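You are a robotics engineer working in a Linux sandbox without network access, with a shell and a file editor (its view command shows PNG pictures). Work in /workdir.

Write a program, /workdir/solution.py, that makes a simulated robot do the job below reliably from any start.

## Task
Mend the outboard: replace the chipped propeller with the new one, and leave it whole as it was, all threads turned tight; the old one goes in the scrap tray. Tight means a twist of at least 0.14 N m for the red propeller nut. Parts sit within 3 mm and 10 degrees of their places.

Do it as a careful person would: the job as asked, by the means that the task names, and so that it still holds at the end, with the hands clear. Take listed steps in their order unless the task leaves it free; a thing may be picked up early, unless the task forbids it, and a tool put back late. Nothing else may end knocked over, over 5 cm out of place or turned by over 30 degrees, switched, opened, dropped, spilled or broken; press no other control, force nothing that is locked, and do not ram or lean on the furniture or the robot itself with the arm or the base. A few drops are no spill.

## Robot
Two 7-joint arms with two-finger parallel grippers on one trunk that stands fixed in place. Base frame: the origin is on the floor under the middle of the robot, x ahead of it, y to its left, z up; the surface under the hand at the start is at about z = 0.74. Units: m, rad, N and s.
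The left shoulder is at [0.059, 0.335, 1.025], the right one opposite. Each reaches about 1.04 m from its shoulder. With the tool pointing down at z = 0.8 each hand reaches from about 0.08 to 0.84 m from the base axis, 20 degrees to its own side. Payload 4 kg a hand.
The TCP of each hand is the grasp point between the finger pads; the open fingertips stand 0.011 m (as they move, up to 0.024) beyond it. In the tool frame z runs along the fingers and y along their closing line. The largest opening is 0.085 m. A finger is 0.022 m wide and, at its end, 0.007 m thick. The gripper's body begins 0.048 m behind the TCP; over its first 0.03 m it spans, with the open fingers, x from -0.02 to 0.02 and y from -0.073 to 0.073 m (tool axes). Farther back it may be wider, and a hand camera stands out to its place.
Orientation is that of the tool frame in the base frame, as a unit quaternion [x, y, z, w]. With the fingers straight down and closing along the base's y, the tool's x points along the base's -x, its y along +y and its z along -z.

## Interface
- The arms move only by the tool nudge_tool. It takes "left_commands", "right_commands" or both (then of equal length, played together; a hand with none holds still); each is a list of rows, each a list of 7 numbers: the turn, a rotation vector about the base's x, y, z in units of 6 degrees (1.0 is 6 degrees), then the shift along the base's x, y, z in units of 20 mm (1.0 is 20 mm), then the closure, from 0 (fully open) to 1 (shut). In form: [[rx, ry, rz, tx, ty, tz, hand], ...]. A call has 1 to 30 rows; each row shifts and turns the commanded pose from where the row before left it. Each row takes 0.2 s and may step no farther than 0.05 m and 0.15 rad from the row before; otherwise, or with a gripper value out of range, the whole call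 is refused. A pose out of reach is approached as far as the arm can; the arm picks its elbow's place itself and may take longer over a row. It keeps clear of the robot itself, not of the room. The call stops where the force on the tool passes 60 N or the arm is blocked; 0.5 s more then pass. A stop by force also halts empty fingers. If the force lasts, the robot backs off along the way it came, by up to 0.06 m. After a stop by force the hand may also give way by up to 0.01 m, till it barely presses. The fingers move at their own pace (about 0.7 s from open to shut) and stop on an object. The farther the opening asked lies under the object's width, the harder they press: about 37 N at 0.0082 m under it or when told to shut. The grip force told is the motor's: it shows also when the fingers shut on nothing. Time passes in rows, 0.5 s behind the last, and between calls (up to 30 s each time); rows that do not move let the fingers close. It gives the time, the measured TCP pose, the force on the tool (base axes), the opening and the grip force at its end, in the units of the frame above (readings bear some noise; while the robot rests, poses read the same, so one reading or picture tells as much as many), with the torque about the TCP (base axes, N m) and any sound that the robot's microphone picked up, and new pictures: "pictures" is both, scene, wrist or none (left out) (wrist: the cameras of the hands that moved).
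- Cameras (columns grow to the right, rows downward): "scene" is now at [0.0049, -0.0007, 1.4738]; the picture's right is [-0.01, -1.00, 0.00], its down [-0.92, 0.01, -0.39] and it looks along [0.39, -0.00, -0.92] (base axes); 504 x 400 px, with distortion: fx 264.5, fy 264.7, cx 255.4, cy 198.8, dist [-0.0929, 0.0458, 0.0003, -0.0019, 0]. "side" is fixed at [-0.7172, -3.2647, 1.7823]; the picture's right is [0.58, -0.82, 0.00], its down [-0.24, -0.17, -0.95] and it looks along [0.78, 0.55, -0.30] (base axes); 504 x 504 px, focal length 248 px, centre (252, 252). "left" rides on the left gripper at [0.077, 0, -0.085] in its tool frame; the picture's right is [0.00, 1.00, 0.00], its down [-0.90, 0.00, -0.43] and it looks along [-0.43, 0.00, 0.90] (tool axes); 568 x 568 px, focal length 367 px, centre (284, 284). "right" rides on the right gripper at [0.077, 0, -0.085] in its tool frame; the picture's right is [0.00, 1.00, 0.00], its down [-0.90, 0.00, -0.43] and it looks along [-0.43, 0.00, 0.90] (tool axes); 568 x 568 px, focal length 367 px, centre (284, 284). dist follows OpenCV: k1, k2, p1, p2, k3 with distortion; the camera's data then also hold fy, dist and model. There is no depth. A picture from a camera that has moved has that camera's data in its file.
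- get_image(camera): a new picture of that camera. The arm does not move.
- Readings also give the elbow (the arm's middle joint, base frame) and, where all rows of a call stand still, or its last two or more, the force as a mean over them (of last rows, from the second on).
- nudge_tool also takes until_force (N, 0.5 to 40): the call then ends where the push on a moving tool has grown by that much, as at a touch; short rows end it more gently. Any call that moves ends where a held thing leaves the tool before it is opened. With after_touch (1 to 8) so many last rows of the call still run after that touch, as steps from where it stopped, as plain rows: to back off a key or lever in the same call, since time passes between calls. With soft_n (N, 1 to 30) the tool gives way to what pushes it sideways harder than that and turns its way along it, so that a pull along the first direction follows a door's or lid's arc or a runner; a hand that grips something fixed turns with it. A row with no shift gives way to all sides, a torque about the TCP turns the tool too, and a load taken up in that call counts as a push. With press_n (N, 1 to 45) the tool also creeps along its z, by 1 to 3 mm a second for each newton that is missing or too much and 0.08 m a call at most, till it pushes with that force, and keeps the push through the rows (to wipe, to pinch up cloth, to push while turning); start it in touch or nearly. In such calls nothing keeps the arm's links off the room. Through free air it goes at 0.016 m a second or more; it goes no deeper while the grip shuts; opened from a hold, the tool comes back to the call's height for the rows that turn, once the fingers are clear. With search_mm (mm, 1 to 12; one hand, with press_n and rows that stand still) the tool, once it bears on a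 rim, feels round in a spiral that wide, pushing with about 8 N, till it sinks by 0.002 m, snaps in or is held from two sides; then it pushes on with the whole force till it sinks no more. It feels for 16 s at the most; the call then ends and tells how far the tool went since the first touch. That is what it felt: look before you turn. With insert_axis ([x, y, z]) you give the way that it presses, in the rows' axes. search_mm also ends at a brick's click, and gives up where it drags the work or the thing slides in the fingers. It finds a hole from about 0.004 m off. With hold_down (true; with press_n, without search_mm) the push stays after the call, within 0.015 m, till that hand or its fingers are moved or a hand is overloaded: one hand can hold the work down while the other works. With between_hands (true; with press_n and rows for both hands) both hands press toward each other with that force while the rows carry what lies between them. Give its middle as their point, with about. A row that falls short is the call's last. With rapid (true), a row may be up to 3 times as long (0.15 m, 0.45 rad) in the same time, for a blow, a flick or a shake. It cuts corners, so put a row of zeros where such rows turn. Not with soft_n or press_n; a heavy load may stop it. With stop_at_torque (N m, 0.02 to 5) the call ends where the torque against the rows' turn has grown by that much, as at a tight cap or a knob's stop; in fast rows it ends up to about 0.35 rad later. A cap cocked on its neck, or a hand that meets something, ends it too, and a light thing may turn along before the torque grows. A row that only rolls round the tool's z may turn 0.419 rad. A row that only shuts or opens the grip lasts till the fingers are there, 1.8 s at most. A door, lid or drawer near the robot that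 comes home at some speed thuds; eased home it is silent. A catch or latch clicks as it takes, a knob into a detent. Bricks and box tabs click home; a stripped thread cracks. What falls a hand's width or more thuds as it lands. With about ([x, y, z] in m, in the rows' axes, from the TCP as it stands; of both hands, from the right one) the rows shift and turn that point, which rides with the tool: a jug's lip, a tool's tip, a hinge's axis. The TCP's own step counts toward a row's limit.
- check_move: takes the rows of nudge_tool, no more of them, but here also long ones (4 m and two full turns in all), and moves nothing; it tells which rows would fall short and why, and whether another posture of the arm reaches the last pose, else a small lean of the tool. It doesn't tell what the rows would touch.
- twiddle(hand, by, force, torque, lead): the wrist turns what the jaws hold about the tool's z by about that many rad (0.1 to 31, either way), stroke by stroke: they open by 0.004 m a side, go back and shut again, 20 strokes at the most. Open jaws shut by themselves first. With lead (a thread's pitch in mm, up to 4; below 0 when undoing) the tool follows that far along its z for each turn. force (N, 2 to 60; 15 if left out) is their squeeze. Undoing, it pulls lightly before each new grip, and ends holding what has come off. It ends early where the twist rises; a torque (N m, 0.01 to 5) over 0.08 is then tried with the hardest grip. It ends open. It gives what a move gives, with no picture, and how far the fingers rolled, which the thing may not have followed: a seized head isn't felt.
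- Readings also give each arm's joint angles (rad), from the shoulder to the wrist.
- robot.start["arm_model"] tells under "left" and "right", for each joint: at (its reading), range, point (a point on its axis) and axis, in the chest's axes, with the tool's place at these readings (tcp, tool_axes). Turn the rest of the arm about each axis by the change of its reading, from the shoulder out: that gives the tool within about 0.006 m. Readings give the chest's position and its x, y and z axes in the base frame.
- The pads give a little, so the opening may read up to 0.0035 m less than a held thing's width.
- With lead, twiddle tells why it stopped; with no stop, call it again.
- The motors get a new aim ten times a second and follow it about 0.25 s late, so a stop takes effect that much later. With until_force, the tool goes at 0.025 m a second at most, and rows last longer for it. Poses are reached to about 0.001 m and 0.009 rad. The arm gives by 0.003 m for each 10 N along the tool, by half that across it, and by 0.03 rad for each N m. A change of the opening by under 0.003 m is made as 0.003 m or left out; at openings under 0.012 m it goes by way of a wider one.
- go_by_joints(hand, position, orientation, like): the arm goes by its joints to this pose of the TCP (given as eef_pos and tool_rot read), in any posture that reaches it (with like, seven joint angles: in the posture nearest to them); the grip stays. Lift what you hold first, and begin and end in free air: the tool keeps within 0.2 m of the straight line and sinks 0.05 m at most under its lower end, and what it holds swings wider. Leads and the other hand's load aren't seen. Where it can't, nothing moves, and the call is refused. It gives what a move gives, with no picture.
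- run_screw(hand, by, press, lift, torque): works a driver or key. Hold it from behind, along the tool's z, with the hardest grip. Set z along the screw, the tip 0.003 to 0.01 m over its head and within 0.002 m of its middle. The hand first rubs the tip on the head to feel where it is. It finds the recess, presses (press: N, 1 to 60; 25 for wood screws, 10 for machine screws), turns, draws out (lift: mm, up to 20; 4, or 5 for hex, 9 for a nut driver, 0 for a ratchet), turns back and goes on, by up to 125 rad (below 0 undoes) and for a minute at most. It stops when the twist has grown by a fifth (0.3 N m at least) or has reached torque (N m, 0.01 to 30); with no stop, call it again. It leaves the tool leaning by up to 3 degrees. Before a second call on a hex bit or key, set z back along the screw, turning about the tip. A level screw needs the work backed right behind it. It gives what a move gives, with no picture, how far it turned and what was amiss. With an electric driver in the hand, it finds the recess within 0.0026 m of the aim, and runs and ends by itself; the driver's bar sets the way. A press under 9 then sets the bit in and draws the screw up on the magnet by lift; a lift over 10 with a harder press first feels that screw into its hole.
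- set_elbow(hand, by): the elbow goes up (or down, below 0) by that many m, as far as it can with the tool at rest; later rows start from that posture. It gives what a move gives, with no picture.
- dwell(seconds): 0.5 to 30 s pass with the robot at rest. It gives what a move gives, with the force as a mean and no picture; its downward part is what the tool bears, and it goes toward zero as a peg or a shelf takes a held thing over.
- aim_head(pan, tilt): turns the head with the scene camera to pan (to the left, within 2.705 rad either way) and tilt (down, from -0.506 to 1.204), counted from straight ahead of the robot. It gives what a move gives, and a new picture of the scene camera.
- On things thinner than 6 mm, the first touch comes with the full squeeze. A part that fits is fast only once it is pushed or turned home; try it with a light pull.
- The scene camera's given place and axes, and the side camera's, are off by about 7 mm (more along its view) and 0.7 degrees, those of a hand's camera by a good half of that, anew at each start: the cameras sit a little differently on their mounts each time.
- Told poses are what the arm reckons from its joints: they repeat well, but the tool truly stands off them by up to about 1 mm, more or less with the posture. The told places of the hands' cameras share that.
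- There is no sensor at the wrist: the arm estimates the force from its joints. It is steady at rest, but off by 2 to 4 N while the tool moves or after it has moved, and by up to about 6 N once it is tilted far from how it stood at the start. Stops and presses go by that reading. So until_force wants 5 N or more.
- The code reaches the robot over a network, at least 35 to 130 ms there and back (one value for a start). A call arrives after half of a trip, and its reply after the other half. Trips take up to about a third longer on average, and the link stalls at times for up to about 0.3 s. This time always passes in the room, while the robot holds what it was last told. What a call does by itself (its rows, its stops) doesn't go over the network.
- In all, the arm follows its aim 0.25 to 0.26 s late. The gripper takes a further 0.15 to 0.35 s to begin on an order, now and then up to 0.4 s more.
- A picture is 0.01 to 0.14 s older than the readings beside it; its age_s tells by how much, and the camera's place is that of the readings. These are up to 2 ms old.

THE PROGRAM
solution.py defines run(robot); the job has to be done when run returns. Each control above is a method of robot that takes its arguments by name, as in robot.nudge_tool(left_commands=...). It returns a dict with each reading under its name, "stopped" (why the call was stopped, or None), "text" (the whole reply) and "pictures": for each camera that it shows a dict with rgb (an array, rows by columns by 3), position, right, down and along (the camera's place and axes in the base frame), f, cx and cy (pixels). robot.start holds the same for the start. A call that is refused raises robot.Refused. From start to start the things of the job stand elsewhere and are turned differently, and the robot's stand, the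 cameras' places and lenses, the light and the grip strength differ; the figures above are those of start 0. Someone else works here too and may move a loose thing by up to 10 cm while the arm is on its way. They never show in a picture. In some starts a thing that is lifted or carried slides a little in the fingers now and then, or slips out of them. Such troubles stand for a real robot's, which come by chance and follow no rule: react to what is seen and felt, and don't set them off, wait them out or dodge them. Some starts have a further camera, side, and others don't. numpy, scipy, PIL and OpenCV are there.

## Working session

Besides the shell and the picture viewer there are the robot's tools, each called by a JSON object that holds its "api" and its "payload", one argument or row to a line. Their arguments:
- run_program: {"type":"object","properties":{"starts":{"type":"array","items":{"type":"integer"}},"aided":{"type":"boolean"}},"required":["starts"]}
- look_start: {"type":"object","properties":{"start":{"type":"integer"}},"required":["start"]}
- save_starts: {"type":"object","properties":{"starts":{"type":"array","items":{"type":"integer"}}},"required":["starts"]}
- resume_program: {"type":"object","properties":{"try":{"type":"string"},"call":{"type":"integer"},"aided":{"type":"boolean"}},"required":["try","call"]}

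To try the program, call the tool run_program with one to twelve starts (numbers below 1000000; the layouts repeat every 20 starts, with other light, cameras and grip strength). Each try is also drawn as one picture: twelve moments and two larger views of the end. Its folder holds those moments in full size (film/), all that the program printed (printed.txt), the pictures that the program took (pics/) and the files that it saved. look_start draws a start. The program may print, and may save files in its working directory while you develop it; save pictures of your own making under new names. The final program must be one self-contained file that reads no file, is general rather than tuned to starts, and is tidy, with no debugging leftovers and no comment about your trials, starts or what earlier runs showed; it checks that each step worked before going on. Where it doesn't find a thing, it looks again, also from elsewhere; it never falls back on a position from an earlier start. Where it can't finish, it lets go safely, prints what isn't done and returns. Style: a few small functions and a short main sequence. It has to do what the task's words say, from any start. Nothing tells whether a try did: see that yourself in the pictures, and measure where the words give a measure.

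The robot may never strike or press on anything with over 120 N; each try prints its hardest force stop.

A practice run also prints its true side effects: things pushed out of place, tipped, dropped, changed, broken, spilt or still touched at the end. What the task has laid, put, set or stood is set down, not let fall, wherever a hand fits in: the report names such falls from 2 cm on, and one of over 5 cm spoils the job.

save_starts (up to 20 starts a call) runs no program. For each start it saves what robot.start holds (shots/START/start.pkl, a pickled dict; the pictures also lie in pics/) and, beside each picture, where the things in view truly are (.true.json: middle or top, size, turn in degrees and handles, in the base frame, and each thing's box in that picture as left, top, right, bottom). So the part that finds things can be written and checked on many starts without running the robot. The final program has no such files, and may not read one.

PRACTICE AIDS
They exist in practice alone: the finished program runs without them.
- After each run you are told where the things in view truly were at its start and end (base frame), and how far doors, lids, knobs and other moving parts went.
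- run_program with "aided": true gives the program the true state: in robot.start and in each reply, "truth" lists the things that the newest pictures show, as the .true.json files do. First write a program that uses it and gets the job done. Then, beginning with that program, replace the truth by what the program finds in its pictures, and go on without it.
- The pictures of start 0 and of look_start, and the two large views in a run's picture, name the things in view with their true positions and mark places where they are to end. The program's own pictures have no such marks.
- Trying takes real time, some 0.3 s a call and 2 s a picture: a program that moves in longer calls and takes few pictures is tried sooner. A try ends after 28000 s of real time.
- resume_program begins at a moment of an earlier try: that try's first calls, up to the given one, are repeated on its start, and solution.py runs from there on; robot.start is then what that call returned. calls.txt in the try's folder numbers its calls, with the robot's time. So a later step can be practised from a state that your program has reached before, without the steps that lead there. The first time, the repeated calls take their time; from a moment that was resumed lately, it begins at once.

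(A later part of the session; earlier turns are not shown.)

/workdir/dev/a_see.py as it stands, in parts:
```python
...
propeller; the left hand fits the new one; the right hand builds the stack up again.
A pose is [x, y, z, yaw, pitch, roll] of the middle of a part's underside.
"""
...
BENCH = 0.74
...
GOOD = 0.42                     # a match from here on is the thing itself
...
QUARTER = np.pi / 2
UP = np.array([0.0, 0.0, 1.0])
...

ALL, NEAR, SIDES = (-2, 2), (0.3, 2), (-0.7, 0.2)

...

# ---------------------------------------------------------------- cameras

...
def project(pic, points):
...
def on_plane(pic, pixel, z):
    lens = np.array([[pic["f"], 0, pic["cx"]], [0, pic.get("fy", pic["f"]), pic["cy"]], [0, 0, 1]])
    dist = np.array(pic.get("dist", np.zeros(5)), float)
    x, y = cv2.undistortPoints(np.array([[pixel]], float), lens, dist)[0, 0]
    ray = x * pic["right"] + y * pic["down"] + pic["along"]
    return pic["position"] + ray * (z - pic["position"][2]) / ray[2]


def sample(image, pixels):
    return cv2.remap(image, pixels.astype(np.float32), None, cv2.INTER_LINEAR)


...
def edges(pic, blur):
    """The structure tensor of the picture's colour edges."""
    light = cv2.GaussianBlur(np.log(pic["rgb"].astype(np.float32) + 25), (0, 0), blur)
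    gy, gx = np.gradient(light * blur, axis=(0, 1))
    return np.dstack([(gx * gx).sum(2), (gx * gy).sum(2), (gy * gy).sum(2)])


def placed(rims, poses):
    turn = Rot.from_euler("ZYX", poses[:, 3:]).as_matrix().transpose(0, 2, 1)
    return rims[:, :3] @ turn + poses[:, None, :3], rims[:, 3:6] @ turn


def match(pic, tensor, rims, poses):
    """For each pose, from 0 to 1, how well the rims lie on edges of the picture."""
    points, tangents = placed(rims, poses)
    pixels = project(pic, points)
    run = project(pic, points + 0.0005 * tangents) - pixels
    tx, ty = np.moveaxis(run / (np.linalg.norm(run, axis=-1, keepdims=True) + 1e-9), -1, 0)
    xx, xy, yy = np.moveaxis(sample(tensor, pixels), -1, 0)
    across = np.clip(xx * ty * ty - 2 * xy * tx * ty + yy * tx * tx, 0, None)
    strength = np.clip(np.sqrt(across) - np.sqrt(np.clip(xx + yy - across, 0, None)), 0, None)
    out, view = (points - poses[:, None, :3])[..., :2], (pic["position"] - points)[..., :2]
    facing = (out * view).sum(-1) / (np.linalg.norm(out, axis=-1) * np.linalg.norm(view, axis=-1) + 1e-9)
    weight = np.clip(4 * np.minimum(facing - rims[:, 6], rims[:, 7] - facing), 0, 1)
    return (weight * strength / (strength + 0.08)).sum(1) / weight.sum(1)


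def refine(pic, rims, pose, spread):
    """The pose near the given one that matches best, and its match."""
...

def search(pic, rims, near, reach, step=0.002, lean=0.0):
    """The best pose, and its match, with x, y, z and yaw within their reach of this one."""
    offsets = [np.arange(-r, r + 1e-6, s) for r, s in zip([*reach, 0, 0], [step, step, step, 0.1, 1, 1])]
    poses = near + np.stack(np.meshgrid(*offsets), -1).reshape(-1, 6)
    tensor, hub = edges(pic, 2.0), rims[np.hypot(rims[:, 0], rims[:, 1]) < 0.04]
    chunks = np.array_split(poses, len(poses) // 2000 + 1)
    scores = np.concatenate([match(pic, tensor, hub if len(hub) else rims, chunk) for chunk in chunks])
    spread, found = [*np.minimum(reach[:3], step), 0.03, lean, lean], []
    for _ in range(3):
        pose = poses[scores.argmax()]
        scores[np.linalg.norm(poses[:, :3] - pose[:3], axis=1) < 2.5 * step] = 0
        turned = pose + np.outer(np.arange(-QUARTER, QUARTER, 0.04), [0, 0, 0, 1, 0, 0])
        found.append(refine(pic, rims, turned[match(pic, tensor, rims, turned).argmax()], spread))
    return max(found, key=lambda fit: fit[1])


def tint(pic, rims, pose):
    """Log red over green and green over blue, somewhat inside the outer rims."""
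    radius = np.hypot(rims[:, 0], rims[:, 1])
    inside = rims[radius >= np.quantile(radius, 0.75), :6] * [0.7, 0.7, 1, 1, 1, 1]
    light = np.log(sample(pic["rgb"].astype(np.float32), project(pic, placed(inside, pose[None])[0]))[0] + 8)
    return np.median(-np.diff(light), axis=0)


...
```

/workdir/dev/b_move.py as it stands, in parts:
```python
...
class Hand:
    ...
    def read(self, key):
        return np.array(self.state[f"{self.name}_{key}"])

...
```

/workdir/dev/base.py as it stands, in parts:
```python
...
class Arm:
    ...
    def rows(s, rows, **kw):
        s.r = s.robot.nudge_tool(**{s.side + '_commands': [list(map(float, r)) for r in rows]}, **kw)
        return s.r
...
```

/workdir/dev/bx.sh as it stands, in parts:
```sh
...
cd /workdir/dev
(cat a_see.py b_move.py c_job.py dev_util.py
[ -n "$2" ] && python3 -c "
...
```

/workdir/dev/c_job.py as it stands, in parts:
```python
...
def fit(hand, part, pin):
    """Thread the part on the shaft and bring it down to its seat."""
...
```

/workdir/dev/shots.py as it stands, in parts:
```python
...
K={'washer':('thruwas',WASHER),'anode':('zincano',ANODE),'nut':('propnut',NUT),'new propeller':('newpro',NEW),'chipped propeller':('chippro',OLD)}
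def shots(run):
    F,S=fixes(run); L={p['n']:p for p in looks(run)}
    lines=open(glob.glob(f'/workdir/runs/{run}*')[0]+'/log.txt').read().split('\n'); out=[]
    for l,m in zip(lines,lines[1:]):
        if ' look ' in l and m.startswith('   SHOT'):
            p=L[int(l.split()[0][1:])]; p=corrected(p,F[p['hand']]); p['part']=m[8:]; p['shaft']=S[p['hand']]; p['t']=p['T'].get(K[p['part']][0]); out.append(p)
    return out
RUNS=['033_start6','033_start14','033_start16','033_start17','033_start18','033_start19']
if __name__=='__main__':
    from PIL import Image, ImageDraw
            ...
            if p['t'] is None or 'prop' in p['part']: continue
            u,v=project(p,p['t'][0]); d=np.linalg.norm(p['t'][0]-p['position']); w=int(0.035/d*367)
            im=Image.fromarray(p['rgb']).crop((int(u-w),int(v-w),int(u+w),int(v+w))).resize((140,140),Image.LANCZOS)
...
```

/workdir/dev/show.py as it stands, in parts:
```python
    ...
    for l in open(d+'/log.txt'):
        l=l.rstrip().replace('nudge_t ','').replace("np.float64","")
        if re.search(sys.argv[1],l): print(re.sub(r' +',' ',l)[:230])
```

View /tmp/m.png

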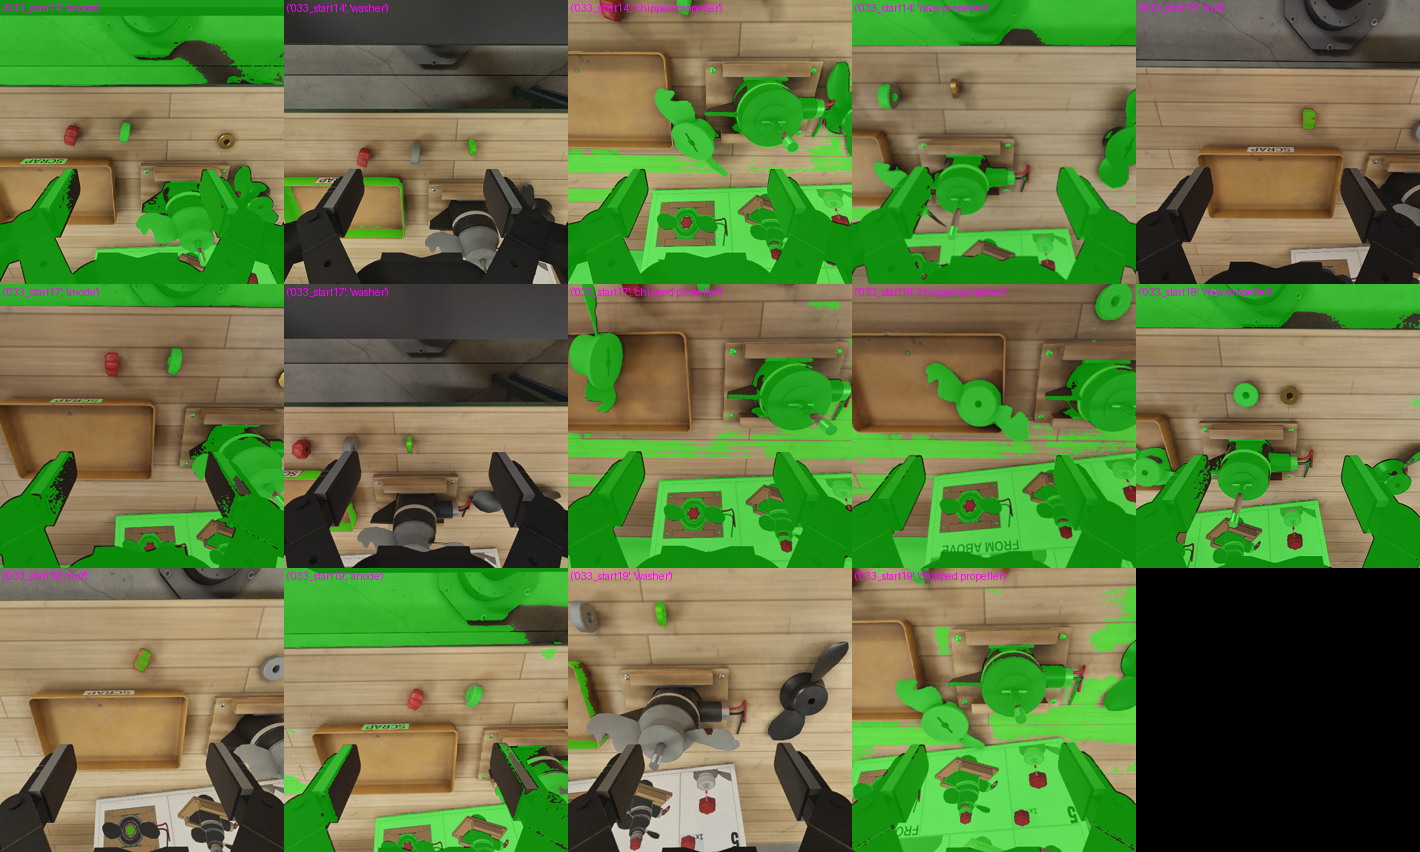

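```bash
cd /workdir/dev; python3 - <<'EOF'
def sub(f, pairs):
    s=open(f).read()
    for a,b in pairs:
        assert s.count(a)==1,(a,s.count(a))
        s=s.replace(a,b)
    open(f,'w').write(s)
s=open('a_see.py').read()
a=s.index("ALL, NEAR, SIDES"); b=s.index("# ---------------------------------------------------------------- cameras")
s=s[:a]+'''# An edge shows where the cosine between its outward direction and the camera's is in this range.
ALL, NEAR, SIDES = (-2, 2), (0.3, 2), (-0.7, 0.2)


def loop(points, shown=ALL):
    """An edge as rows of point, tangent, and the range in which it shows."""
    tangents = np.roll(points, -1, 0) - np.roll(points, 1, 0)
    tangents /= np.linalg.norm(tangents, axis=1)[:, None]
    return np.c_[points, tangents, np.tile(shown, (len(points), 1))]


def ring(radius, z, shown=ALL, lobes=0.0, n=48):
    a = np.linspace(0, 2 * np.pi, n, endpoint=False)
    r = radius - lobes * np.cos(6 * a)
    return loop(np.c_[r * np.cos(a), r * np.sin(a), np.full(n, z)], shown)


def outline(corners, shown=ALL, between=3):
    corners = np.array(corners) / 1000
    at = np.arange(len(corners) * between) / between
    return loop(np.transpose([np.interp(at, range(len(corners)), c, period=len(corners)) for c in corners.T]), shown)


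def rectangle(x, y, z, shown=ALL):
    return outline([(x, y, z), (-x, y, z), (-x, -y, z), (x, -y, z)], shown, between=16)


BLADE = outline([(43, -18.6, 4), (57.5, -25, 4), (63, -27, 4.6), (79, -28, 7), (90, -21.3, 11.6), (92, -10.3, 14.6),
                 (84.3, 3.6, 18.4), (77, 11.4, 21), (65, 17.7, 23), (50, 18, 25.4), (44, 16.7, 26.6)])[1:-3]
BLADES = np.vstack([BLADE, BLADE * [-1, -1, 1, -1, -1, 1, 1, 1]])

# seat: height of the underside on the shaft; hold: height of the TCP over the underside;
# rims, under: the edges seen from above, and from below if they differ.
Part = namedtuple("Part", "name width height seat hold tint good rims under", defaults=[None])
NUT = Part("nut", 0.0316, 0.019, BENCH + 0.144, 0.027, (0.95, 0.1), GOOD, np.vstack([
    ring(0.0126, 0.018, ALL, 0.001), ring(0.016, 0.013, SIDES, 0.0015), ring(0.0158, 0.0015, NEAR, 0.0015)]), np.vstack([
    ring(0.0155, 0.0005, ALL, 0.0015), ring(0.016, 0.0145, NEAR, 0.0015), ring(0.0048, 0, n=24)]))
ANODE = Part("anode", 0.0372, 0.014, BENCH + 0.130, 0.025, (0.0, 0.0), 0.38, np.vstack([
    ring(0.0173, 0.014), ring(0.0186, 0.0124), ring(0.0186, 0.0014, NEAR), ring(0.0065, 0.014, n=24)]))
WASHER = Part("washer", 0.0292, 0.008, BENCH + 0.122, 0.025, (0.28, 0.72), 0.38, np.vstack([
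    ring(0.0146, 0.0072, (-2, 0.3)), ring(0.0146, 0.0008, (0, 2)), ring(0.0056, 0.0078, (0, 2))]))
NEW = Part("new propeller", 0.0512, 0.034, BENCH + 0.088, 0.039, (0.0, 0.0), 0.35, np.vstack([
    ring(0.0235, 0.034), ring(0.0255, 0.032), ring(0.036, 0.002, (-0.4, 2)), ring(0.0053, 0.034, n=24), BLADES]), np.vstack([
    ring(0.036, 0.0005, n=64), ring(0.0255, 0.032, (0.9, 2)), rectangle(17, 1.8, 0)[::2], BLADES]))
OLD = NEW._replace(name="chipped propeller", hold=0.041, tint=(0.04, 0.06), good=0.25)
TRAY = np.vstack([rectangle(124, 74, 30), rectangle(122, 72, 0, NEAR)])


'''+s[b:]
open('a_see.py','w').write(s)
sub('a_see.py',[
("A pose is [x, y, z, yaw, pitch, roll] of the middle of a part's underside.","A pose is [x, y, z] of the middle of a part's underside, its spin about its own axis,\nand its tilt as a rotation vector's x and y."),
('''def placed(rims, poses):
    turn = Rot.from_euler("ZYX", poses[:, 3:]).as_matrix().transpose(0, 2, 1)
    return rims[:, :3] @ turn + poses[:, None, :3], rims[:, 3:6] @ turn
''','''def axes_of(poses):
    """For each pose, the part's x, y and z axes as rows."""
    turn = Rot.from_rotvec(poses[..., [4, 5, 3]] * [1, 1, 0]) * Rot.from_rotvec(poses[..., 3:4] * UP)
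    return turn.inv().as_matrix()


def middle_of(part, pose):
    return pose[:3] + axes_of(pose)[2] * part.height / 2
'''),
('''    points, tangents = placed(rims, poses)
    pixels = project(pic, points)
    run = project(pic, points + 0.0005 * tangents) - pixels
''','''    axes = axes_of(poses)
    points = rims[:, :3] @ axes + poses[:, None, :3]
    pixels = project(pic, points)
    run = project(pic, points + 0.0005 * rims[:, 3:6] @ axes) - pixels
'''),
('''    out, view = (points - poses[:, None, :3])[..., :2], (pic["position"] - points)[..., :2]
''','''    out, view = rims[:, :2], (pic["position"] - points) @ axes[:, :2].transpose(0, 2, 1)
'''),
('''def search(pic, rims, near, reach, step=0.002, lean=0.0):
    """The best pose, and its match, with x, y, z and yaw within their reach of this one."""
    offsets = [np.arange(-r, r + 1e-6, s) for r, s in zip([*reach, 0, 0], [step, step, step, 0.1, 1, 1])]
    poses = near + np.stack(np.meshgrid(*offsets), -1).reshape(-1, 6)
    tensor, hub = edges(pic, 2.0), rims[np.hypot(rims[:, 0], rims[:, 1]) < 0.04]
    chunks = np.array_split(poses, len(poses) // 2000 + 1)
    scores = np.concatenate([match(pic, tensor, hub if len(hub) else rims, chunk) for chunk in chunks])
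    spread, found = [*np.minimum(reach[:3], step), 0.03, lean, lean], []
    for _ in range(3):
        pose = poses[scores.argmax()]
        scores[np.linalg.norm(poses[:, :3] - pose[:3], axis=1) < 2.5 * step] = 0
        turned = pose + np.outer(np.arange(-QUARTER, QUARTER, 0.04), [0, 0, 0, 1, 0, 0])
        found.append(refine(pic, rims, turned[match(pic, tensor, rims, turned).argmax()], spread))
    return max(found, key=lambda fit: fit[1])
''','''def best_of(pic, rims, poses, spread):
    """The best pose, and its match, that the three most promising of these lead to."""
    tensor, hub = edges(pic, 2.0), rims[np.hypot(rims[:, 0], rims[:, 1]) < 0.04]
    chunks = np.array_split(poses, len(poses) // 2000 + 1)
    scores = np.concatenate([match(pic, tensor, hub if len(hub) else rims, chunk) for chunk in chunks])
    found = []
    for _ in range(3):
        pose = poses[scores.argmax()]
        scores[np.linalg.norm(poses[:, :3] - pose[:3], axis=1) < 2.5 * max(spread[:3])] = 0
        turned = pose + np.outer(np.arange(-QUARTER, QUARTER, 0.04), [0, 0, 0, 1, 0, 0])
        found.append(refine(pic, rims, turned[match(pic, tensor, rims, turned).argmax()], spread))
    return max(found, key=lambda fit: fit[1])


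def search(pic, rims, near, reach, step=0.002, lean=0.0):
    """The best pose, and its match, with x, y, z and spin within their reach of this one."""
    offsets = [np.arange(-r, r + 1e-6, s) for r, s in zip([*reach, 0, 0], [step, step, step, 0.1, 1, 1])]
    poses = near + np.stack(np.meshgrid(*offsets), -1).reshape(-1, 6)
    return best_of(pic, rims, poses, [*np.minimum(reach[:3], step), 0.03, lean, lean])


def patches(pic, part, near, reach):
    """Up to three places near this one where a patch of the part's tint and size stands out."""
    offsets = np.arange(-reach - 0.05, reach + 0.05, 0.002)
    grid = np.stack([*np.meshgrid(near[0] + offsets, near[1] + offsets), np.full((len(offsets),) * 2, BENCH + 0.02)], -1)
    light = np.log(sample(cv2.blur(pic["rgb"], (3, 3)).astype(np.float32), project(pic, grid)) + 8)
    alike = np.linalg.norm(-np.diff(light) - part.tint, axis=-1) < 0.15
    if part is OLD or part is ANODE:
        alike &= np.abs(light[..., 1] - np.log(np.quantile(pic["rgb"][..., 1], 0.7) + 8) + 0.15) < 0.45
    inner, outer = (cv2.GaussianBlur(alike.astype(np.float32), (0, 0), k * np.sqrt(part.width * part.height) / 0.002) for k in (0.3, 1))
    contrast, found = (inner - outer) * (np.abs(grid[..., :2] - near[:2]).max(-1) < reach), []
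    while contrast.max() > 0.25 and len(found) < 3:
        found.append(grid[np.unravel_index(contrast.argmax(), contrast.shape)])
        print('   patch', found[-1].round(3), contrast.max().round(2))  #DEV
        contrast[np.linalg.norm(grid - found[-1], axis=-1) < part.width] = 0
    return found


def tumbled(pic, part, patch):
    """The best pose in any attitude, and its match, for a part that lies at this patch."""
    rng, n = np.random.default_rng(0), 30000
    tilt, heading = np.arccos(rng.uniform(-1, 1, n)), rng.uniform(-np.pi, np.pi, n)
    poses = np.c_[np.zeros((n, 3)), rng.uniform(0, np.pi, n), tilt * np.cos(heading), tilt * np.sin(heading)]
    axis, view = axes_of(poses)[:, 2], pic["position"] - patch
    z = BENCH + (part.height * np.abs(np.cos(tilt)) + part.width * np.sin(tilt)) / 2 + rng.uniform(0, 0.4 * part.height, n)
    poses[:, :3] = patch + np.outer((z - patch[2]) / view[2], view) - axis * part.height / 2
    poses[:, :2] += rng.normal(0, part.height / 5, (n, 2))
    sides = [(part.rims, axis @ view > 0), (part.under, axis @ view < 0)]
    fits = [best_of(pic, rims, poses[seen], [0.002, 0.002, 0.002, 0.05, 0.08, 0.08]) for rims, seen in sides if rims is not None]
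    print('   sides', [round(f[1], 2) for f in fits])  #DEV
    return max(fits, key=lambda fit: fit[1])
'''),
('''    inside = rims[radius >= np.quantile(radius, 0.75), :6] * [0.7, 0.7, 1, 1, 1, 1]
    light = np.log(sample(pic["rgb"].astype(np.float32), project(pic, placed(inside, pose[None])[0]))[0] + 8)
''','''    inside = rims[radius >= np.quantile(radius, 0.75), :3] * [0.7, 0.7, 1] @ axes_of(pose) + pose[:3]
    light = np.log(sample(pic["rgb"].astype(np.float32), project(pic, inside[None]))[0] + 8)
'''),
])
EOF
cat > t7.py <<'EOF'
from shots import *
from multiprocessing import Pool
import io,contextlib,time,os
cv2.setNumThreads(1); np.set_printoptions(suppress=True,linewidth=200,precision=2)
def job(r):
    out=[]
    for p in shots(r):
        part=K[p['part']][1]; near=np.r_[on_plane(p,(284,284),BENCH)[:2]-0.04*p['along'][:2]/np.linalg.norm(p['along'][:2]),BENCH,0,0,0]
        low=p['position'][2]<1.0; reach=0.03 if low else 0.14
        if low and p['t'] is not None: near[:2]=p['t'][0][:2]
        with contextlib.redirect_stdout(io.StringIO()) as f:
            t0=time.time()
            up,us=search(p,part.rims,near,(reach,reach,0,0)); ok=np.linalg.norm(tint(p,part.rims,up)-part.tint)<0.25
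            fits=[tumbled(p,part,q) for q in patches(p,part,near,reach)]
        T=p['t']; inr=T is not None and np.abs(T[0][:2]-near[:2]).max()<reach+0.01
        e=lambda q: '' if T is None else int(np.linalg.norm(middle_of(part,q)-T[0])*1000)
        C=re.findall(r'patch .*\] (\S+)',f.getvalue()); S=re.findall(r'sides (.*)',f.getvalue().replace('np.float64',''))
        out.append(f"{p['part'][:6]} {r[9:]}#{p['n']} {'N' if low else ' '} true {T[2] if inr else '-'} | up {us:.2f}{'' if ok else 'x'} e{e(up)} | "+' ; '.join(f"c{c} {re.sub('[][()]','',s)} e{e(q)} t{np.degrees(np.hypot(*q[4:])):.0f}" for (q,_),c,s in zip(fits,C,S))+f' {time.time()-t0:.0f}s')
    return out
if __name__=='__main__':
    print('\n'.join(sorted(sum(Pool(os.cpu_count()).map(job,RUNS),[]))))
EOF
nproc; time python3 t7.py
```

```text
2
anode 14#177   true 90 | up 0.33 e176 | c0.58 0.68 e198 t81 ; c0.56 0.7 e132 t81 ; c0.55 0.44 e17 t88 4s
anode 14#179   true 90 | up 0.36x e90 | c0.56 0.46 e16 t95 ; c0.48 0.49 e169 t110 ; c0.46 0.64 e85 t96 4s
anode 14#181   true 90 | up 0.31 e153 | c0.54 0.45 e16 t85 ; c0.46 0.81 e191 t90 ; c0.45 0.31 e165 t96 4s
anode 14#184 N true 90 | up 0.20x e12 | c0.56 0.35 e19 t116 1s
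anode 17#185   true 90 | up 0.28 e173 | c0.63 0.68 e210 t67 ; c0.58 0.35 e24 t77 ; c0.35 0.66 e74 t98 4s
anode 17#187   true 90 | up 0.34x e86 | c0.54 0.41 e13 t89 ; c0.51 0.36 e116 t96 ; c0.47 0.41 e171 t96 4s
anode 17#189   true 90 | up 0.34x e86 | c0.55 0.4 e14 t90 ; c0.5 0.42 e118 t95 ; c0.46 0.4 e167 t96 4s
anode 17#192 N true 90 | up 0.19 e12 | c0.57 0.3 e24 t115 1s
anode 19#179   true 90 | up 0.25x e89 | c0.59 0.33 e15 t110 ; c0.55 0.65 e177 t78 ; c0.48 0.69 e91 t84 4s
anode 19#181   true 90 | up 0.37x e180 | c0.54 0.43 e34 t88 ; c0.52 0.42 e199 t78 ; c0.42 0.05 e217 t95 4s
anode 19#183   true 90 | up 0.30 e155 | c0.58 0.37 e27 t82 ; c0.52 0.39 e183 t96 ; c0.38 0.61 e116 t97 4s
anode 19#186 N true 90 | up 0.17x e12 | c0.57 0.36 e20 t115 2s
chippe 14#240   true 153 | up 0.23x e113 | c0.54 0.34, 0.35 e55 t103 ; c0.52 0.38, 0.4 e28 t67 ; c0.34 0.49, 0.55 e146 t48 7s
chippe 14#242   true 153 | up 0.27 e104 | c0.53 0.49, 0.59 e277 t89 ; c0.53 0.46, 0.41 e61 t70 ; c0.49 0.48, 0.57 e305 t89 8s
chippe 14#244   true 153 | up 0.24 e138 | c0.53 0.31, 0.39 e36 t83 ; c0.48 0.34, 0.37 e23 t102 ; c0.36 0.51, 0.59 e130 t54 7s
chippe 14#246   true 153 | up 0.21 e48 | c0.54 0.3, 0.41 e41 t103 ; c0.5 0.45, 0.62 e149 t93 ; c0.49 0.37, 0.4 e26 t103 7s
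chippe 14#249 N true 153 | up 0.18x e15 | c0.51 0.37, 0.42 e34 t118 3s
chippe 17#249   true - | up 0.24 e297 | c0.46 0.47, 0.49 e285 t74 3s
chippe 17#251   true - | up 0.27 e208 | c0.54 0.44, 0.56 e245 t87 ; c0.53 0.39, 0.49 e194 t88 ; c0.52 0.47, 0.54 e382 t87 7s
chippe 17#253   true 94 | up 0.22 e275 | c0.64 0.32, 0.34 e13 t78 ; c0.47 0.28, 0.3 e56 t85 5s
chippe 17#255   true 94 | up 0.18x e153 | c0.62 0.43, 0.46 e26 t99 ; c0.4 0.5, 0.4 e77 t81 ; c0.29 0.38, 0.38 e23 t99 7s
chippe 17#258 N true 94 | up 0.17x e24 | c0.6 0.35, 0.36 e15 t101 3s
chippe 18#259   true 18 | up 0.29 e14 | c0.56 0.37, 0.42 e58 t122 ; c0.51 0.3, 0.29 e74 t106 ; c0.5 0.47, 0.52 e31 t119 7s
chippe 18#261   true 18 | up 0.26 e113 | c0.55 0.42, 0.55 e261 t88 ; c0.53 0.38, 0.48 e240 t88 ; c0.52 0.48, 0.56 e313 t88 7s
chippe 18#263   true 18 | up 0.30 e14 | c0.57 0.35, 0.45 e89 t113 ; c0.53 0.5, 0.56 e46 t110 ; c0.5 0.5, 0.59 e155 t55 7s
chippe 18#265   true 18 | up 0.29 e14 | c0.57 0.38, 0.39 e88 t118 ; c0.51 0.49, 0.55 e39 t115 ; c0.49 0.27, 0.28 e66 t80 7s
chippe 18#268 N true 18 | up 0.24 e15 | c0.51 0.41, 0.48 e32 t108 3s
chippe 19#243   true 171 | up 0.25 e194 | c0.53 0.34, 0.41 e50 t113 ; c0.45 0.49, 0.56 e75 t50 ; c0.42 0.47, 0.56 e180 t51 8s
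chippe 19#245   true - | up 0.27 e127 | c0.54 0.46, 0.54 e300 t88 ; c0.53 0.47, 0.45 e71 t67 ; c0.52 0.38, 0.49 e307 t88 7s
chippe 19#247   true 171 | up 0.22 e127 | c0.51 0.35, 0.37 e49 t113 ; c0.44 0.51, 0.58 e111 t56 ; c0.43 0.37, 0.39 e29 t74 7s
chippe 19#249   true 171 | up 0.31 e159 | c0.52 0.3, 0.34 e62 t98 ; c0.49 0.41, 0.46 e159 t90 ; c0.48 0.43, 0.47 e150 t90 7s
chippe 19#252 N true 171 | up 0.15 e16 | c0.43 0.26, 0.31 e42 t105 ; c0.39 0.34, 0.44 e19 t118 5s
new pr 14#272   true - | up 0.24 e247 | c0.48 0.4, 0.39 e228 t79 ; c0.44 0.4, 0.4 e277 t70 ; c0.39 0.4, 0.52 e279 t79 7s
new pr 14#274   true - | up 0.24 e231 | c0.49 0.53, 0.57 e125 t90 ; c0.49 0.4, 0.41 e233 t118 ; c0.4 0.55, 0.53 e274 t121 7s
new pr 14#276   true 180 | up 0.26 e190 | c0.57 0.32, 0.34 e52 t80 ; c0.49 0.52, 0.56 e261 t90 ; c0.46 0.48, 0.56 e252 t57 7s
new pr 14#278   true 180 | up 0.24 e60 | c0.54 0.34, 0.38 e38 t103 ; c0.53 0.33, 0.35 e53 t95 ; c0.51 0.34, 0.61 e2 t180 7s
new pr 14#284 N true 180 | up 0.17 e13 | c0.5 0.27, 0.51 e0 t180 3s
new pr 17#279   true - | up 0.23 e | c0.5 0.39, 0.4 e t92 ; c0.47 0.42, 0.43 e t93 ; c0.44 0.39, 0.4 e t113 6s
new pr 17#281   true - | up 0.26 e | c0.51 0.56, 0.57 e t90 ; c0.51 0.43, 0.5 e t106 ; c0.49 0.41, 0.39 e t120 7s
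new pr 17#283   true - | up 0.27x e | c0.46 0.5, 0.59 e t55 ; c0.45 0.56, 0.59 e t90 ; c0.41 0.36, 0.43 e t68 7s
new pr 18#291   true - | up 0.23 e281 | c0.48 0.42, 0.44 e309 t91 ; c0.43 0.39, 0.4 e258 t114 ; c0.41 0.42, 0.38 e216 t70 7s
new pr 18#293   true - | up 0.25x e321 | c0.54 0.37, 0.56 e313 t114 ; c0.47 0.51, 0.59 e94 t90 ; c0.47 0.36, 0.44 e235 t57 7s
new pr 18#295   true 0 | up 0.66 e3 | c0.6 0.37, 0.4 e67 t120 ; c0.55 0.67, 0.41 e3 t0 ; c0.5 0.44, 0.43 e59 t69 7s
new pr 18#297   true 0 | up 0.57 e1 | c0.61 0.33, 0.32 e63 t99 ; c0.55 0.43, 0.42 e63 t79 ; c0.52 0.57, 0.43 e1 t0 7s
new pr 18#302 N true 0 | up 0.61 e1 | c0.55 0.62, 0.34 e1 t1 3s
new pr 19#274   true - | up 0.23 e | c0.52 0.3, 0.32 e t102 ; c0.52 0.43, 0.42 e t64 ; c0.46 0.48, 0.55 e t56 8s
new pr 19#276   true - | up 0.31 e | c0.56 0.38, 0.39 e t125 ; c0.5 0.36, 0.41 e t92 ; c0.41 0.51, 0.59 e t90 7s
new pr 19#278   true - | up 0.27 e | c0.49 0.49, 0.52 e t64 ; c0.43 0.38, 0.39 e t94 ; c0.42 0.5, 0.49 e t67 7s
new pr 6#243   true - | up 0.25 e287 | c0.55 0.39, 0.4 e81 t81 ; c0.47 0.55, 0.6 e148 t90 ; c0.47 0.66, 0.46 e1 t1 7s
new pr 6#245   true - | up 0.24x e343 | c0.52 0.4, 0.43 e349 t82 ; c0.48 0.46, 0.53 e59 t89 ; c0.41 0.36, 0.41 e176 t90 7s
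new pr 6#247   true 0 | up 0.51 e0 | c0.58 0.43, 0.39 e66 t85 ; c0.55 0.38, 0.44 e16 t100 ; c0.5 0.55, 0.58 e215 t90 7s
new pr 6#249   true 0 | up 0.60 e0 | c0.59 0.6, 0.44 e1 t1 ; c0.55 0.47, 0.4 e63 t76 ; c0.51 0.55, 0.57 e201 t90 8s
new pr 6#255 N true 0 | up 0.65 e0 | c0.54 0.65, 0.4 e0 t0 3s
nut 17#140   true 86 | up 0.36x e8 | c0.47 0.42, 0.42 e39 t103 2s
nut 17#142   true 86 | up 0.32 e7 | c0.48 0.48, 0.43 e12 t88 2s
nut 17#144   true 86 | up 0.33x e8 | c0.47 0.52, 0.5 e11 t86 2s
nut 17#147 N true 86 | up 0.30 e8 | c0.48 0.41, 0.55 e40 t94 2s
nut 19#141   true 86 | up 0.31 e7 | c0.46 0.45, 0.49 e35 t98 2s
nut 19#143   true 86 | up 0.27x e11 | c0.36 0.53, 0.47 e19 t87 2s
nut 19#145   true 86 | up 0.34x e8 | c0.47 0.46, 0.45 e13 t14 2s
nut 19#148 N true 86 | up 0.32 e6 | c0.36 0.43, 0.45 e2 t89 2s
nut 6#146   true 86 | up 0.37 e7 | c0.39 0.54, 0.54 e16 t89 2s
nut 6#148   true 86 | up 0.34x e9 | c0.47 0.4, 0.47 e16 t103 2s
nut 6#150   true 86 | up 0.32 e6 | c0.47 0.51, 0.49 e18 t84 2s
nut 6#153 N true 86 | up 0.30 e6 | c0.37 0.41, 0.53 e1 t88 2s
washer 14#214   true 90 | up 0.41x e192 | c0.6 0.51 e179 t51 ; c0.6 0.62 e4 t85 ; c0.55 0.52 e172 t51 3s
washer 14#216   true 90 | up 0.39x e238 | c0.64 0.65 e1 t86 ; c0.58 0.49 e219 t51 ; c0.57 0.55 e181 t51 3s
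washer 14#218   true 90 | up 0.34x e183 | c0.48 0.55 e169 t60 ; c0.44 0.56 e176 t64 ; c0.4 0.55 e16 t86 3s
washer 14#221 N true 90 | up 0.34 e11 | c0.54 0.44 e2 t60 1s
washer 17#223   true 90 | up 0.28x e12 | c0.45 0.46 e13 t79 2s
washer 17#225   true 90 | up 0.37x e196 | c0.47 0.6 e11 t43 ; c0.4 0.59 e205 t65 ; c0.35 0.59 e174 t65 3s
washer 17#227   true 90 | up 0.35x e177 | c0.5 0.55 e173 t64 ; c0.48 0.56 e13 t84 3s
washer 17#230 N true 90 | up 0.34 e11 | c0.44 0.57 e0 t36 1s
washer 19#217   true 90 | up 0.34x e196 | c0.58 0.55 e7 t84 2s
washer 19#219   true 90 | up 0.39x e200 | c0.58 0.54 e244 t57 ; c0.58 0.55 e7 t85 ; c0.57 0.55 e175 t121 3s
washer 19#221   true 90 | up 0.33x e174 | c0.5 0.55 e173 t62 ; c0.49 0.59 e184 t64 ; c0.46 0.57 e14 t86 4s
washer 19#224 N true 90 | up 0.29 e11 | c0.37 0.32 e14 t61 1s
real	3m26.622s
user	5m41.768s
sys	0m11.805s
```

```bash
cd /workdir/dev; cp a_see.v1 a_see.py; sed -i 's/^TRIES = 6$/SWIVELS = (0, 0, -0.8, 0.8, 0, -1.5, 1.5, 0)    # the hand'"'"'s extra yaw, try after try/' a_see.py; python3 - <<'EOF'
import glob,re,numpy as np,collections
D=collections.defaultdict(list)
for f in glob.glob('/workdir/runs/0[123][0-9]_*/log.txt'):
    if not re.search('/0(19|20|33)_',f): continue
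    for l in open(f):
        m=re.match(r'   (near|down|held|shaft) ([a-z ]+) ([\d.]+) .*tint \[([^\]]*)\]',l)
        if m and float(m[3])>0.42: D[m[2]].append(np.array(m[4].split(),float))
for k,v in D.items(): v=np.array(v); print(k,len(v),v.min(0),np.median(v,0),v.max(0))
EOF
cat > t8.py <<'EOF'
from shots import *
np.set_printoptions(suppress=True,linewidth=200,precision=3)
from PIL import Image, ImageDraw
def patches(pic, part, near, dbg=None):
    step = 0.001
    offsets = np.arange(-0.2, 0.2, step)
    grid = np.stack([*np.meshgrid(near[0] + offsets, near[1] + offsets), np.full((len(offsets),) * 2, BENCH + 0.022)], -1)
    light = np.log(sample(cv2.blur(pic["rgb"], (3, 3)).astype(np.float32), project(pic, grid)) + 8)
    off = np.linalg.norm(-np.diff(light) - part.tint, axis=-1)
    shade = light[..., 1] - np.log(np.quantile(pic["rgb"][..., 1], 0.75) + 8)
    alike = off < 0.27 if part is NUT else off < 0.2 if part is WASHER else (off < 0.12) & (shade > -0.7) & (shade < 0.15)
    alike = cv2.morphologyEx(cv2.morphologyEx(alike.astype(np.uint8), cv2.MORPH_CLOSE, np.ones((3, 3))), cv2.MORPH_OPEN, np.ones((5, 5)))
    out=[]
    for contour in cv2.findContours(alike, cv2.RETR_EXTERNAL, cv2.CHAIN_APPROX_NONE)[0]:
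        (u, v), (a, b), angle = cv2.minAreaRect(contour)
        solid = cv2.drawContours(np.zeros_like(alike), [contour], 0, 1, -1)
        depth = cv2.distanceTransform(solid, cv2.DIST_L2, 5)
        k = np.unravel_index(depth.argmax(), depth.shape)
        out.append((grid[int(v),int(u)], grid[k], max(a,b), min(a,b), cv2.contourArea(contour)/(a*b+1), depth.max()*2))
    return out, alike
if __name__=='__main__':
  ims=[]; L=[]
  for r in RUNS:
    for p in shots(r):
        part=K[p['part']][1]
        if part is NEW: continue
        near=on_plane(p,(284,284),BENCH)[:2]-0.04*p['along'][:2]/np.linalg.norm(p['along'][:2])
        B,al=patches(p,part,near); T=p['t']
        s=f"{p['part'][:6]} {r[9:]}#{p['n']}"
        for c,h,a,b,fill,d in B:
            if part is OLD and not (a>70 and d>25): continue
            if part is not OLD and not (0.7<a/1000/part.width<1.5): continue
            c=h if part is OLD else c
            e=np.linalg.norm(c[:2]-T[0][:2])*1000 if T else 999
            s+=f" | {'*' if e<30 else ''}e{e:.0f} {a:.0f}x{b:.0f} f{fill:.2f} d{d:.0f}"
        L.append(s)
        if part is OLD: ims.append(Image.fromarray(al*255).resize((200,200)))
  print('\n'.join(sorted(L)))
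  W=Image.new('L',(200*5,200*((len(ims)+4)//5)))
  for k,im in enumerate(ims): W.paste(im,(k%5*200,k//5*200))
  W.save('/tmp/m.png')
EOF
python3 t8.py
```

```text
nut 123 [0.92 0.06] [1.01 0.11] [1.14 0.19]
anode 139 [-0.05 -0.02] [0.   0.03] [0.07 0.11]
washer 123 [0.19 0.58] [0.25 0.68] [0.36 0.76]
chipped propeller 40 [-0.01  0.03] [0.03 0.07] [0.11 0.16]
new propeller 42 [-0.05 -0.05] [0.04 0.04] [0.16 0.14]
anode 14#177 | e191 32x7 f0.68 d16 | e154 38x16 f0.66 d16 | *e2 30x13 f0.83 d14
anode 14#179 | e241 54x14 f0.64 d14 | *e2 31x13 f0.82 d14
anode 14#181 | e166 30x8 f0.66 d7 | *e2 30x13 f0.84 d14 | e126 45x16 f0.68 d17
anode 14#184 | *e8 32x15 f0.78 d15
anode 17#185 | e196 55x24 f0.71 d24 | *e4 27x14 f0.87 d15
anode 17#187 | e115 50x16 f0.68 d16 | *e2 29x13 f0.85 d14
anode 17#189 | *e3 29x13 f0.86 d14
anode 17#192 | *e7 30x15 f0.81 d16
anode 19#179 | *e3 29x15 f0.79 d14 | e86 42x13 f0.86 d14
anode 19#181 | e176 52x31 f0.58 d22 | e150 27x7 f0.72 d8 | *e4 32x13 f0.84 d13 | e166 29x22 f0.50 d14
anode 19#183 | e235 55x15 f0.77 d14 | e135 47x16 f0.69 d16 | *e3 29x15 f0.83 d15
anode 19#186 | e108 31x27 f0.46 d14 | *e9 32x15 f0.79 d15
chippe 14#240 | *e13 185x67 f0.52 d59
chippe 14#242 | e336 131x43 f0.82 d44 | *e19 147x55 f0.64 d46 | e299 191x53 f0.85 d54
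chippe 14#244 | *e9 193x74 f0.56 d70
chippe 14#246 | e146 112x94 f0.56 d42 | *e9 185x68 f0.55 d65
chippe 14#249 | *e13 176x68 f0.51 d59
chippe 17#249 | e294 75x36 f0.67 d35 | e291 107x56 f0.59 d40 | *e20 74x68 f0.66 d49
chippe 17#251 | e393 136x38 f0.72 d36 | e192 193x47 f0.88 d48
chippe 17#253 | *e9 126x50 f0.61 d44
chippe 17#255 | *e14 163x41 f0.60 d41
chippe 17#258 | *e10 124x65 f0.64 d60 | e174 103x29 f0.61 d29
chippe 18#259 | *e8 191x72 f0.56 d64
chippe 18#261 | e351 128x35 f0.86 d36 | e73 107x56 f0.53 d36 | e250 166x50 f0.87 d52 | e50 118x91 f0.34 d38
chippe 18#263 | *e12 187x71 f0.56 d61
chippe 18#265 | *e11 186x73 f0.56 d64
chippe 18#268 | *e9 175x71 f0.60 d62
chippe 19#243 | *e12 303x117 f0.36 d74
chippe 19#245 | e371 100x28 f0.85 d28 | *e25 106x90 f0.57 d80 | e320 215x50 f0.88 d52
chippe 19#247 | *e9 208x94 f0.44 d74
chippe 19#249 | e142 95x95 f0.66 d42 | e243 363x289 f0.27 d80
chippe 19#252 | *e9 196x82 f0.53 d79
nut 17#140 | *e1 32x20 f0.91 d22
nut 17#142 | *e2 33x18 f0.90 d19
nut 17#144 | *e1 31x17 f0.96 d18
nut 17#147 | *e3 29x26 f0.80 d24
nut 19#141 | *e1 30x18 f0.74 d18
nut 19#143 | *e4 38x17 f0.81 d16
nut 19#145 | *e1 31x19 f0.81 d19
nut 19#148 | *e2 31x23 f0.67 d18
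nut 6#146 | *e1 30x18 f0.87 d19
nut 6#148 | *e3 33x20 f0.87 d22
nut 6#150 | *e3 33x19 f0.85 d19
nut 6#153 | *e3 30x28 f0.78 d26
washer 14#214 | *e4 30x13 f0.80 d13
washer 14#216 | *e5 31x16 f0.78 d16 | e309 28x18 f0.84 d20
washer 14#218 | *e1 28x8 f0.85 d10
washer 14#221 | *e4 26x16 f0.77 d14
washer 17#223 | *e4 30x8 f0.85 d10
washer 17#225 | *e3 27x16 f0.80 d15
washer 17#227 | *e2 27x8 f0.79 d10 | e228 23x8 f0.70 d9
washer 17#230 | *e3 27x18 f0.72 d13
washer 19#217 | *e1 27x13 f0.83 d14
washer 19#219 | *e4 28x12 f0.84 d13
washer 19#221 | *e1 28x8 f0.82 d10 | e226 21x8 f0.68 d8
washer 19#224 | *e2 26x19 f0.75 d14
```

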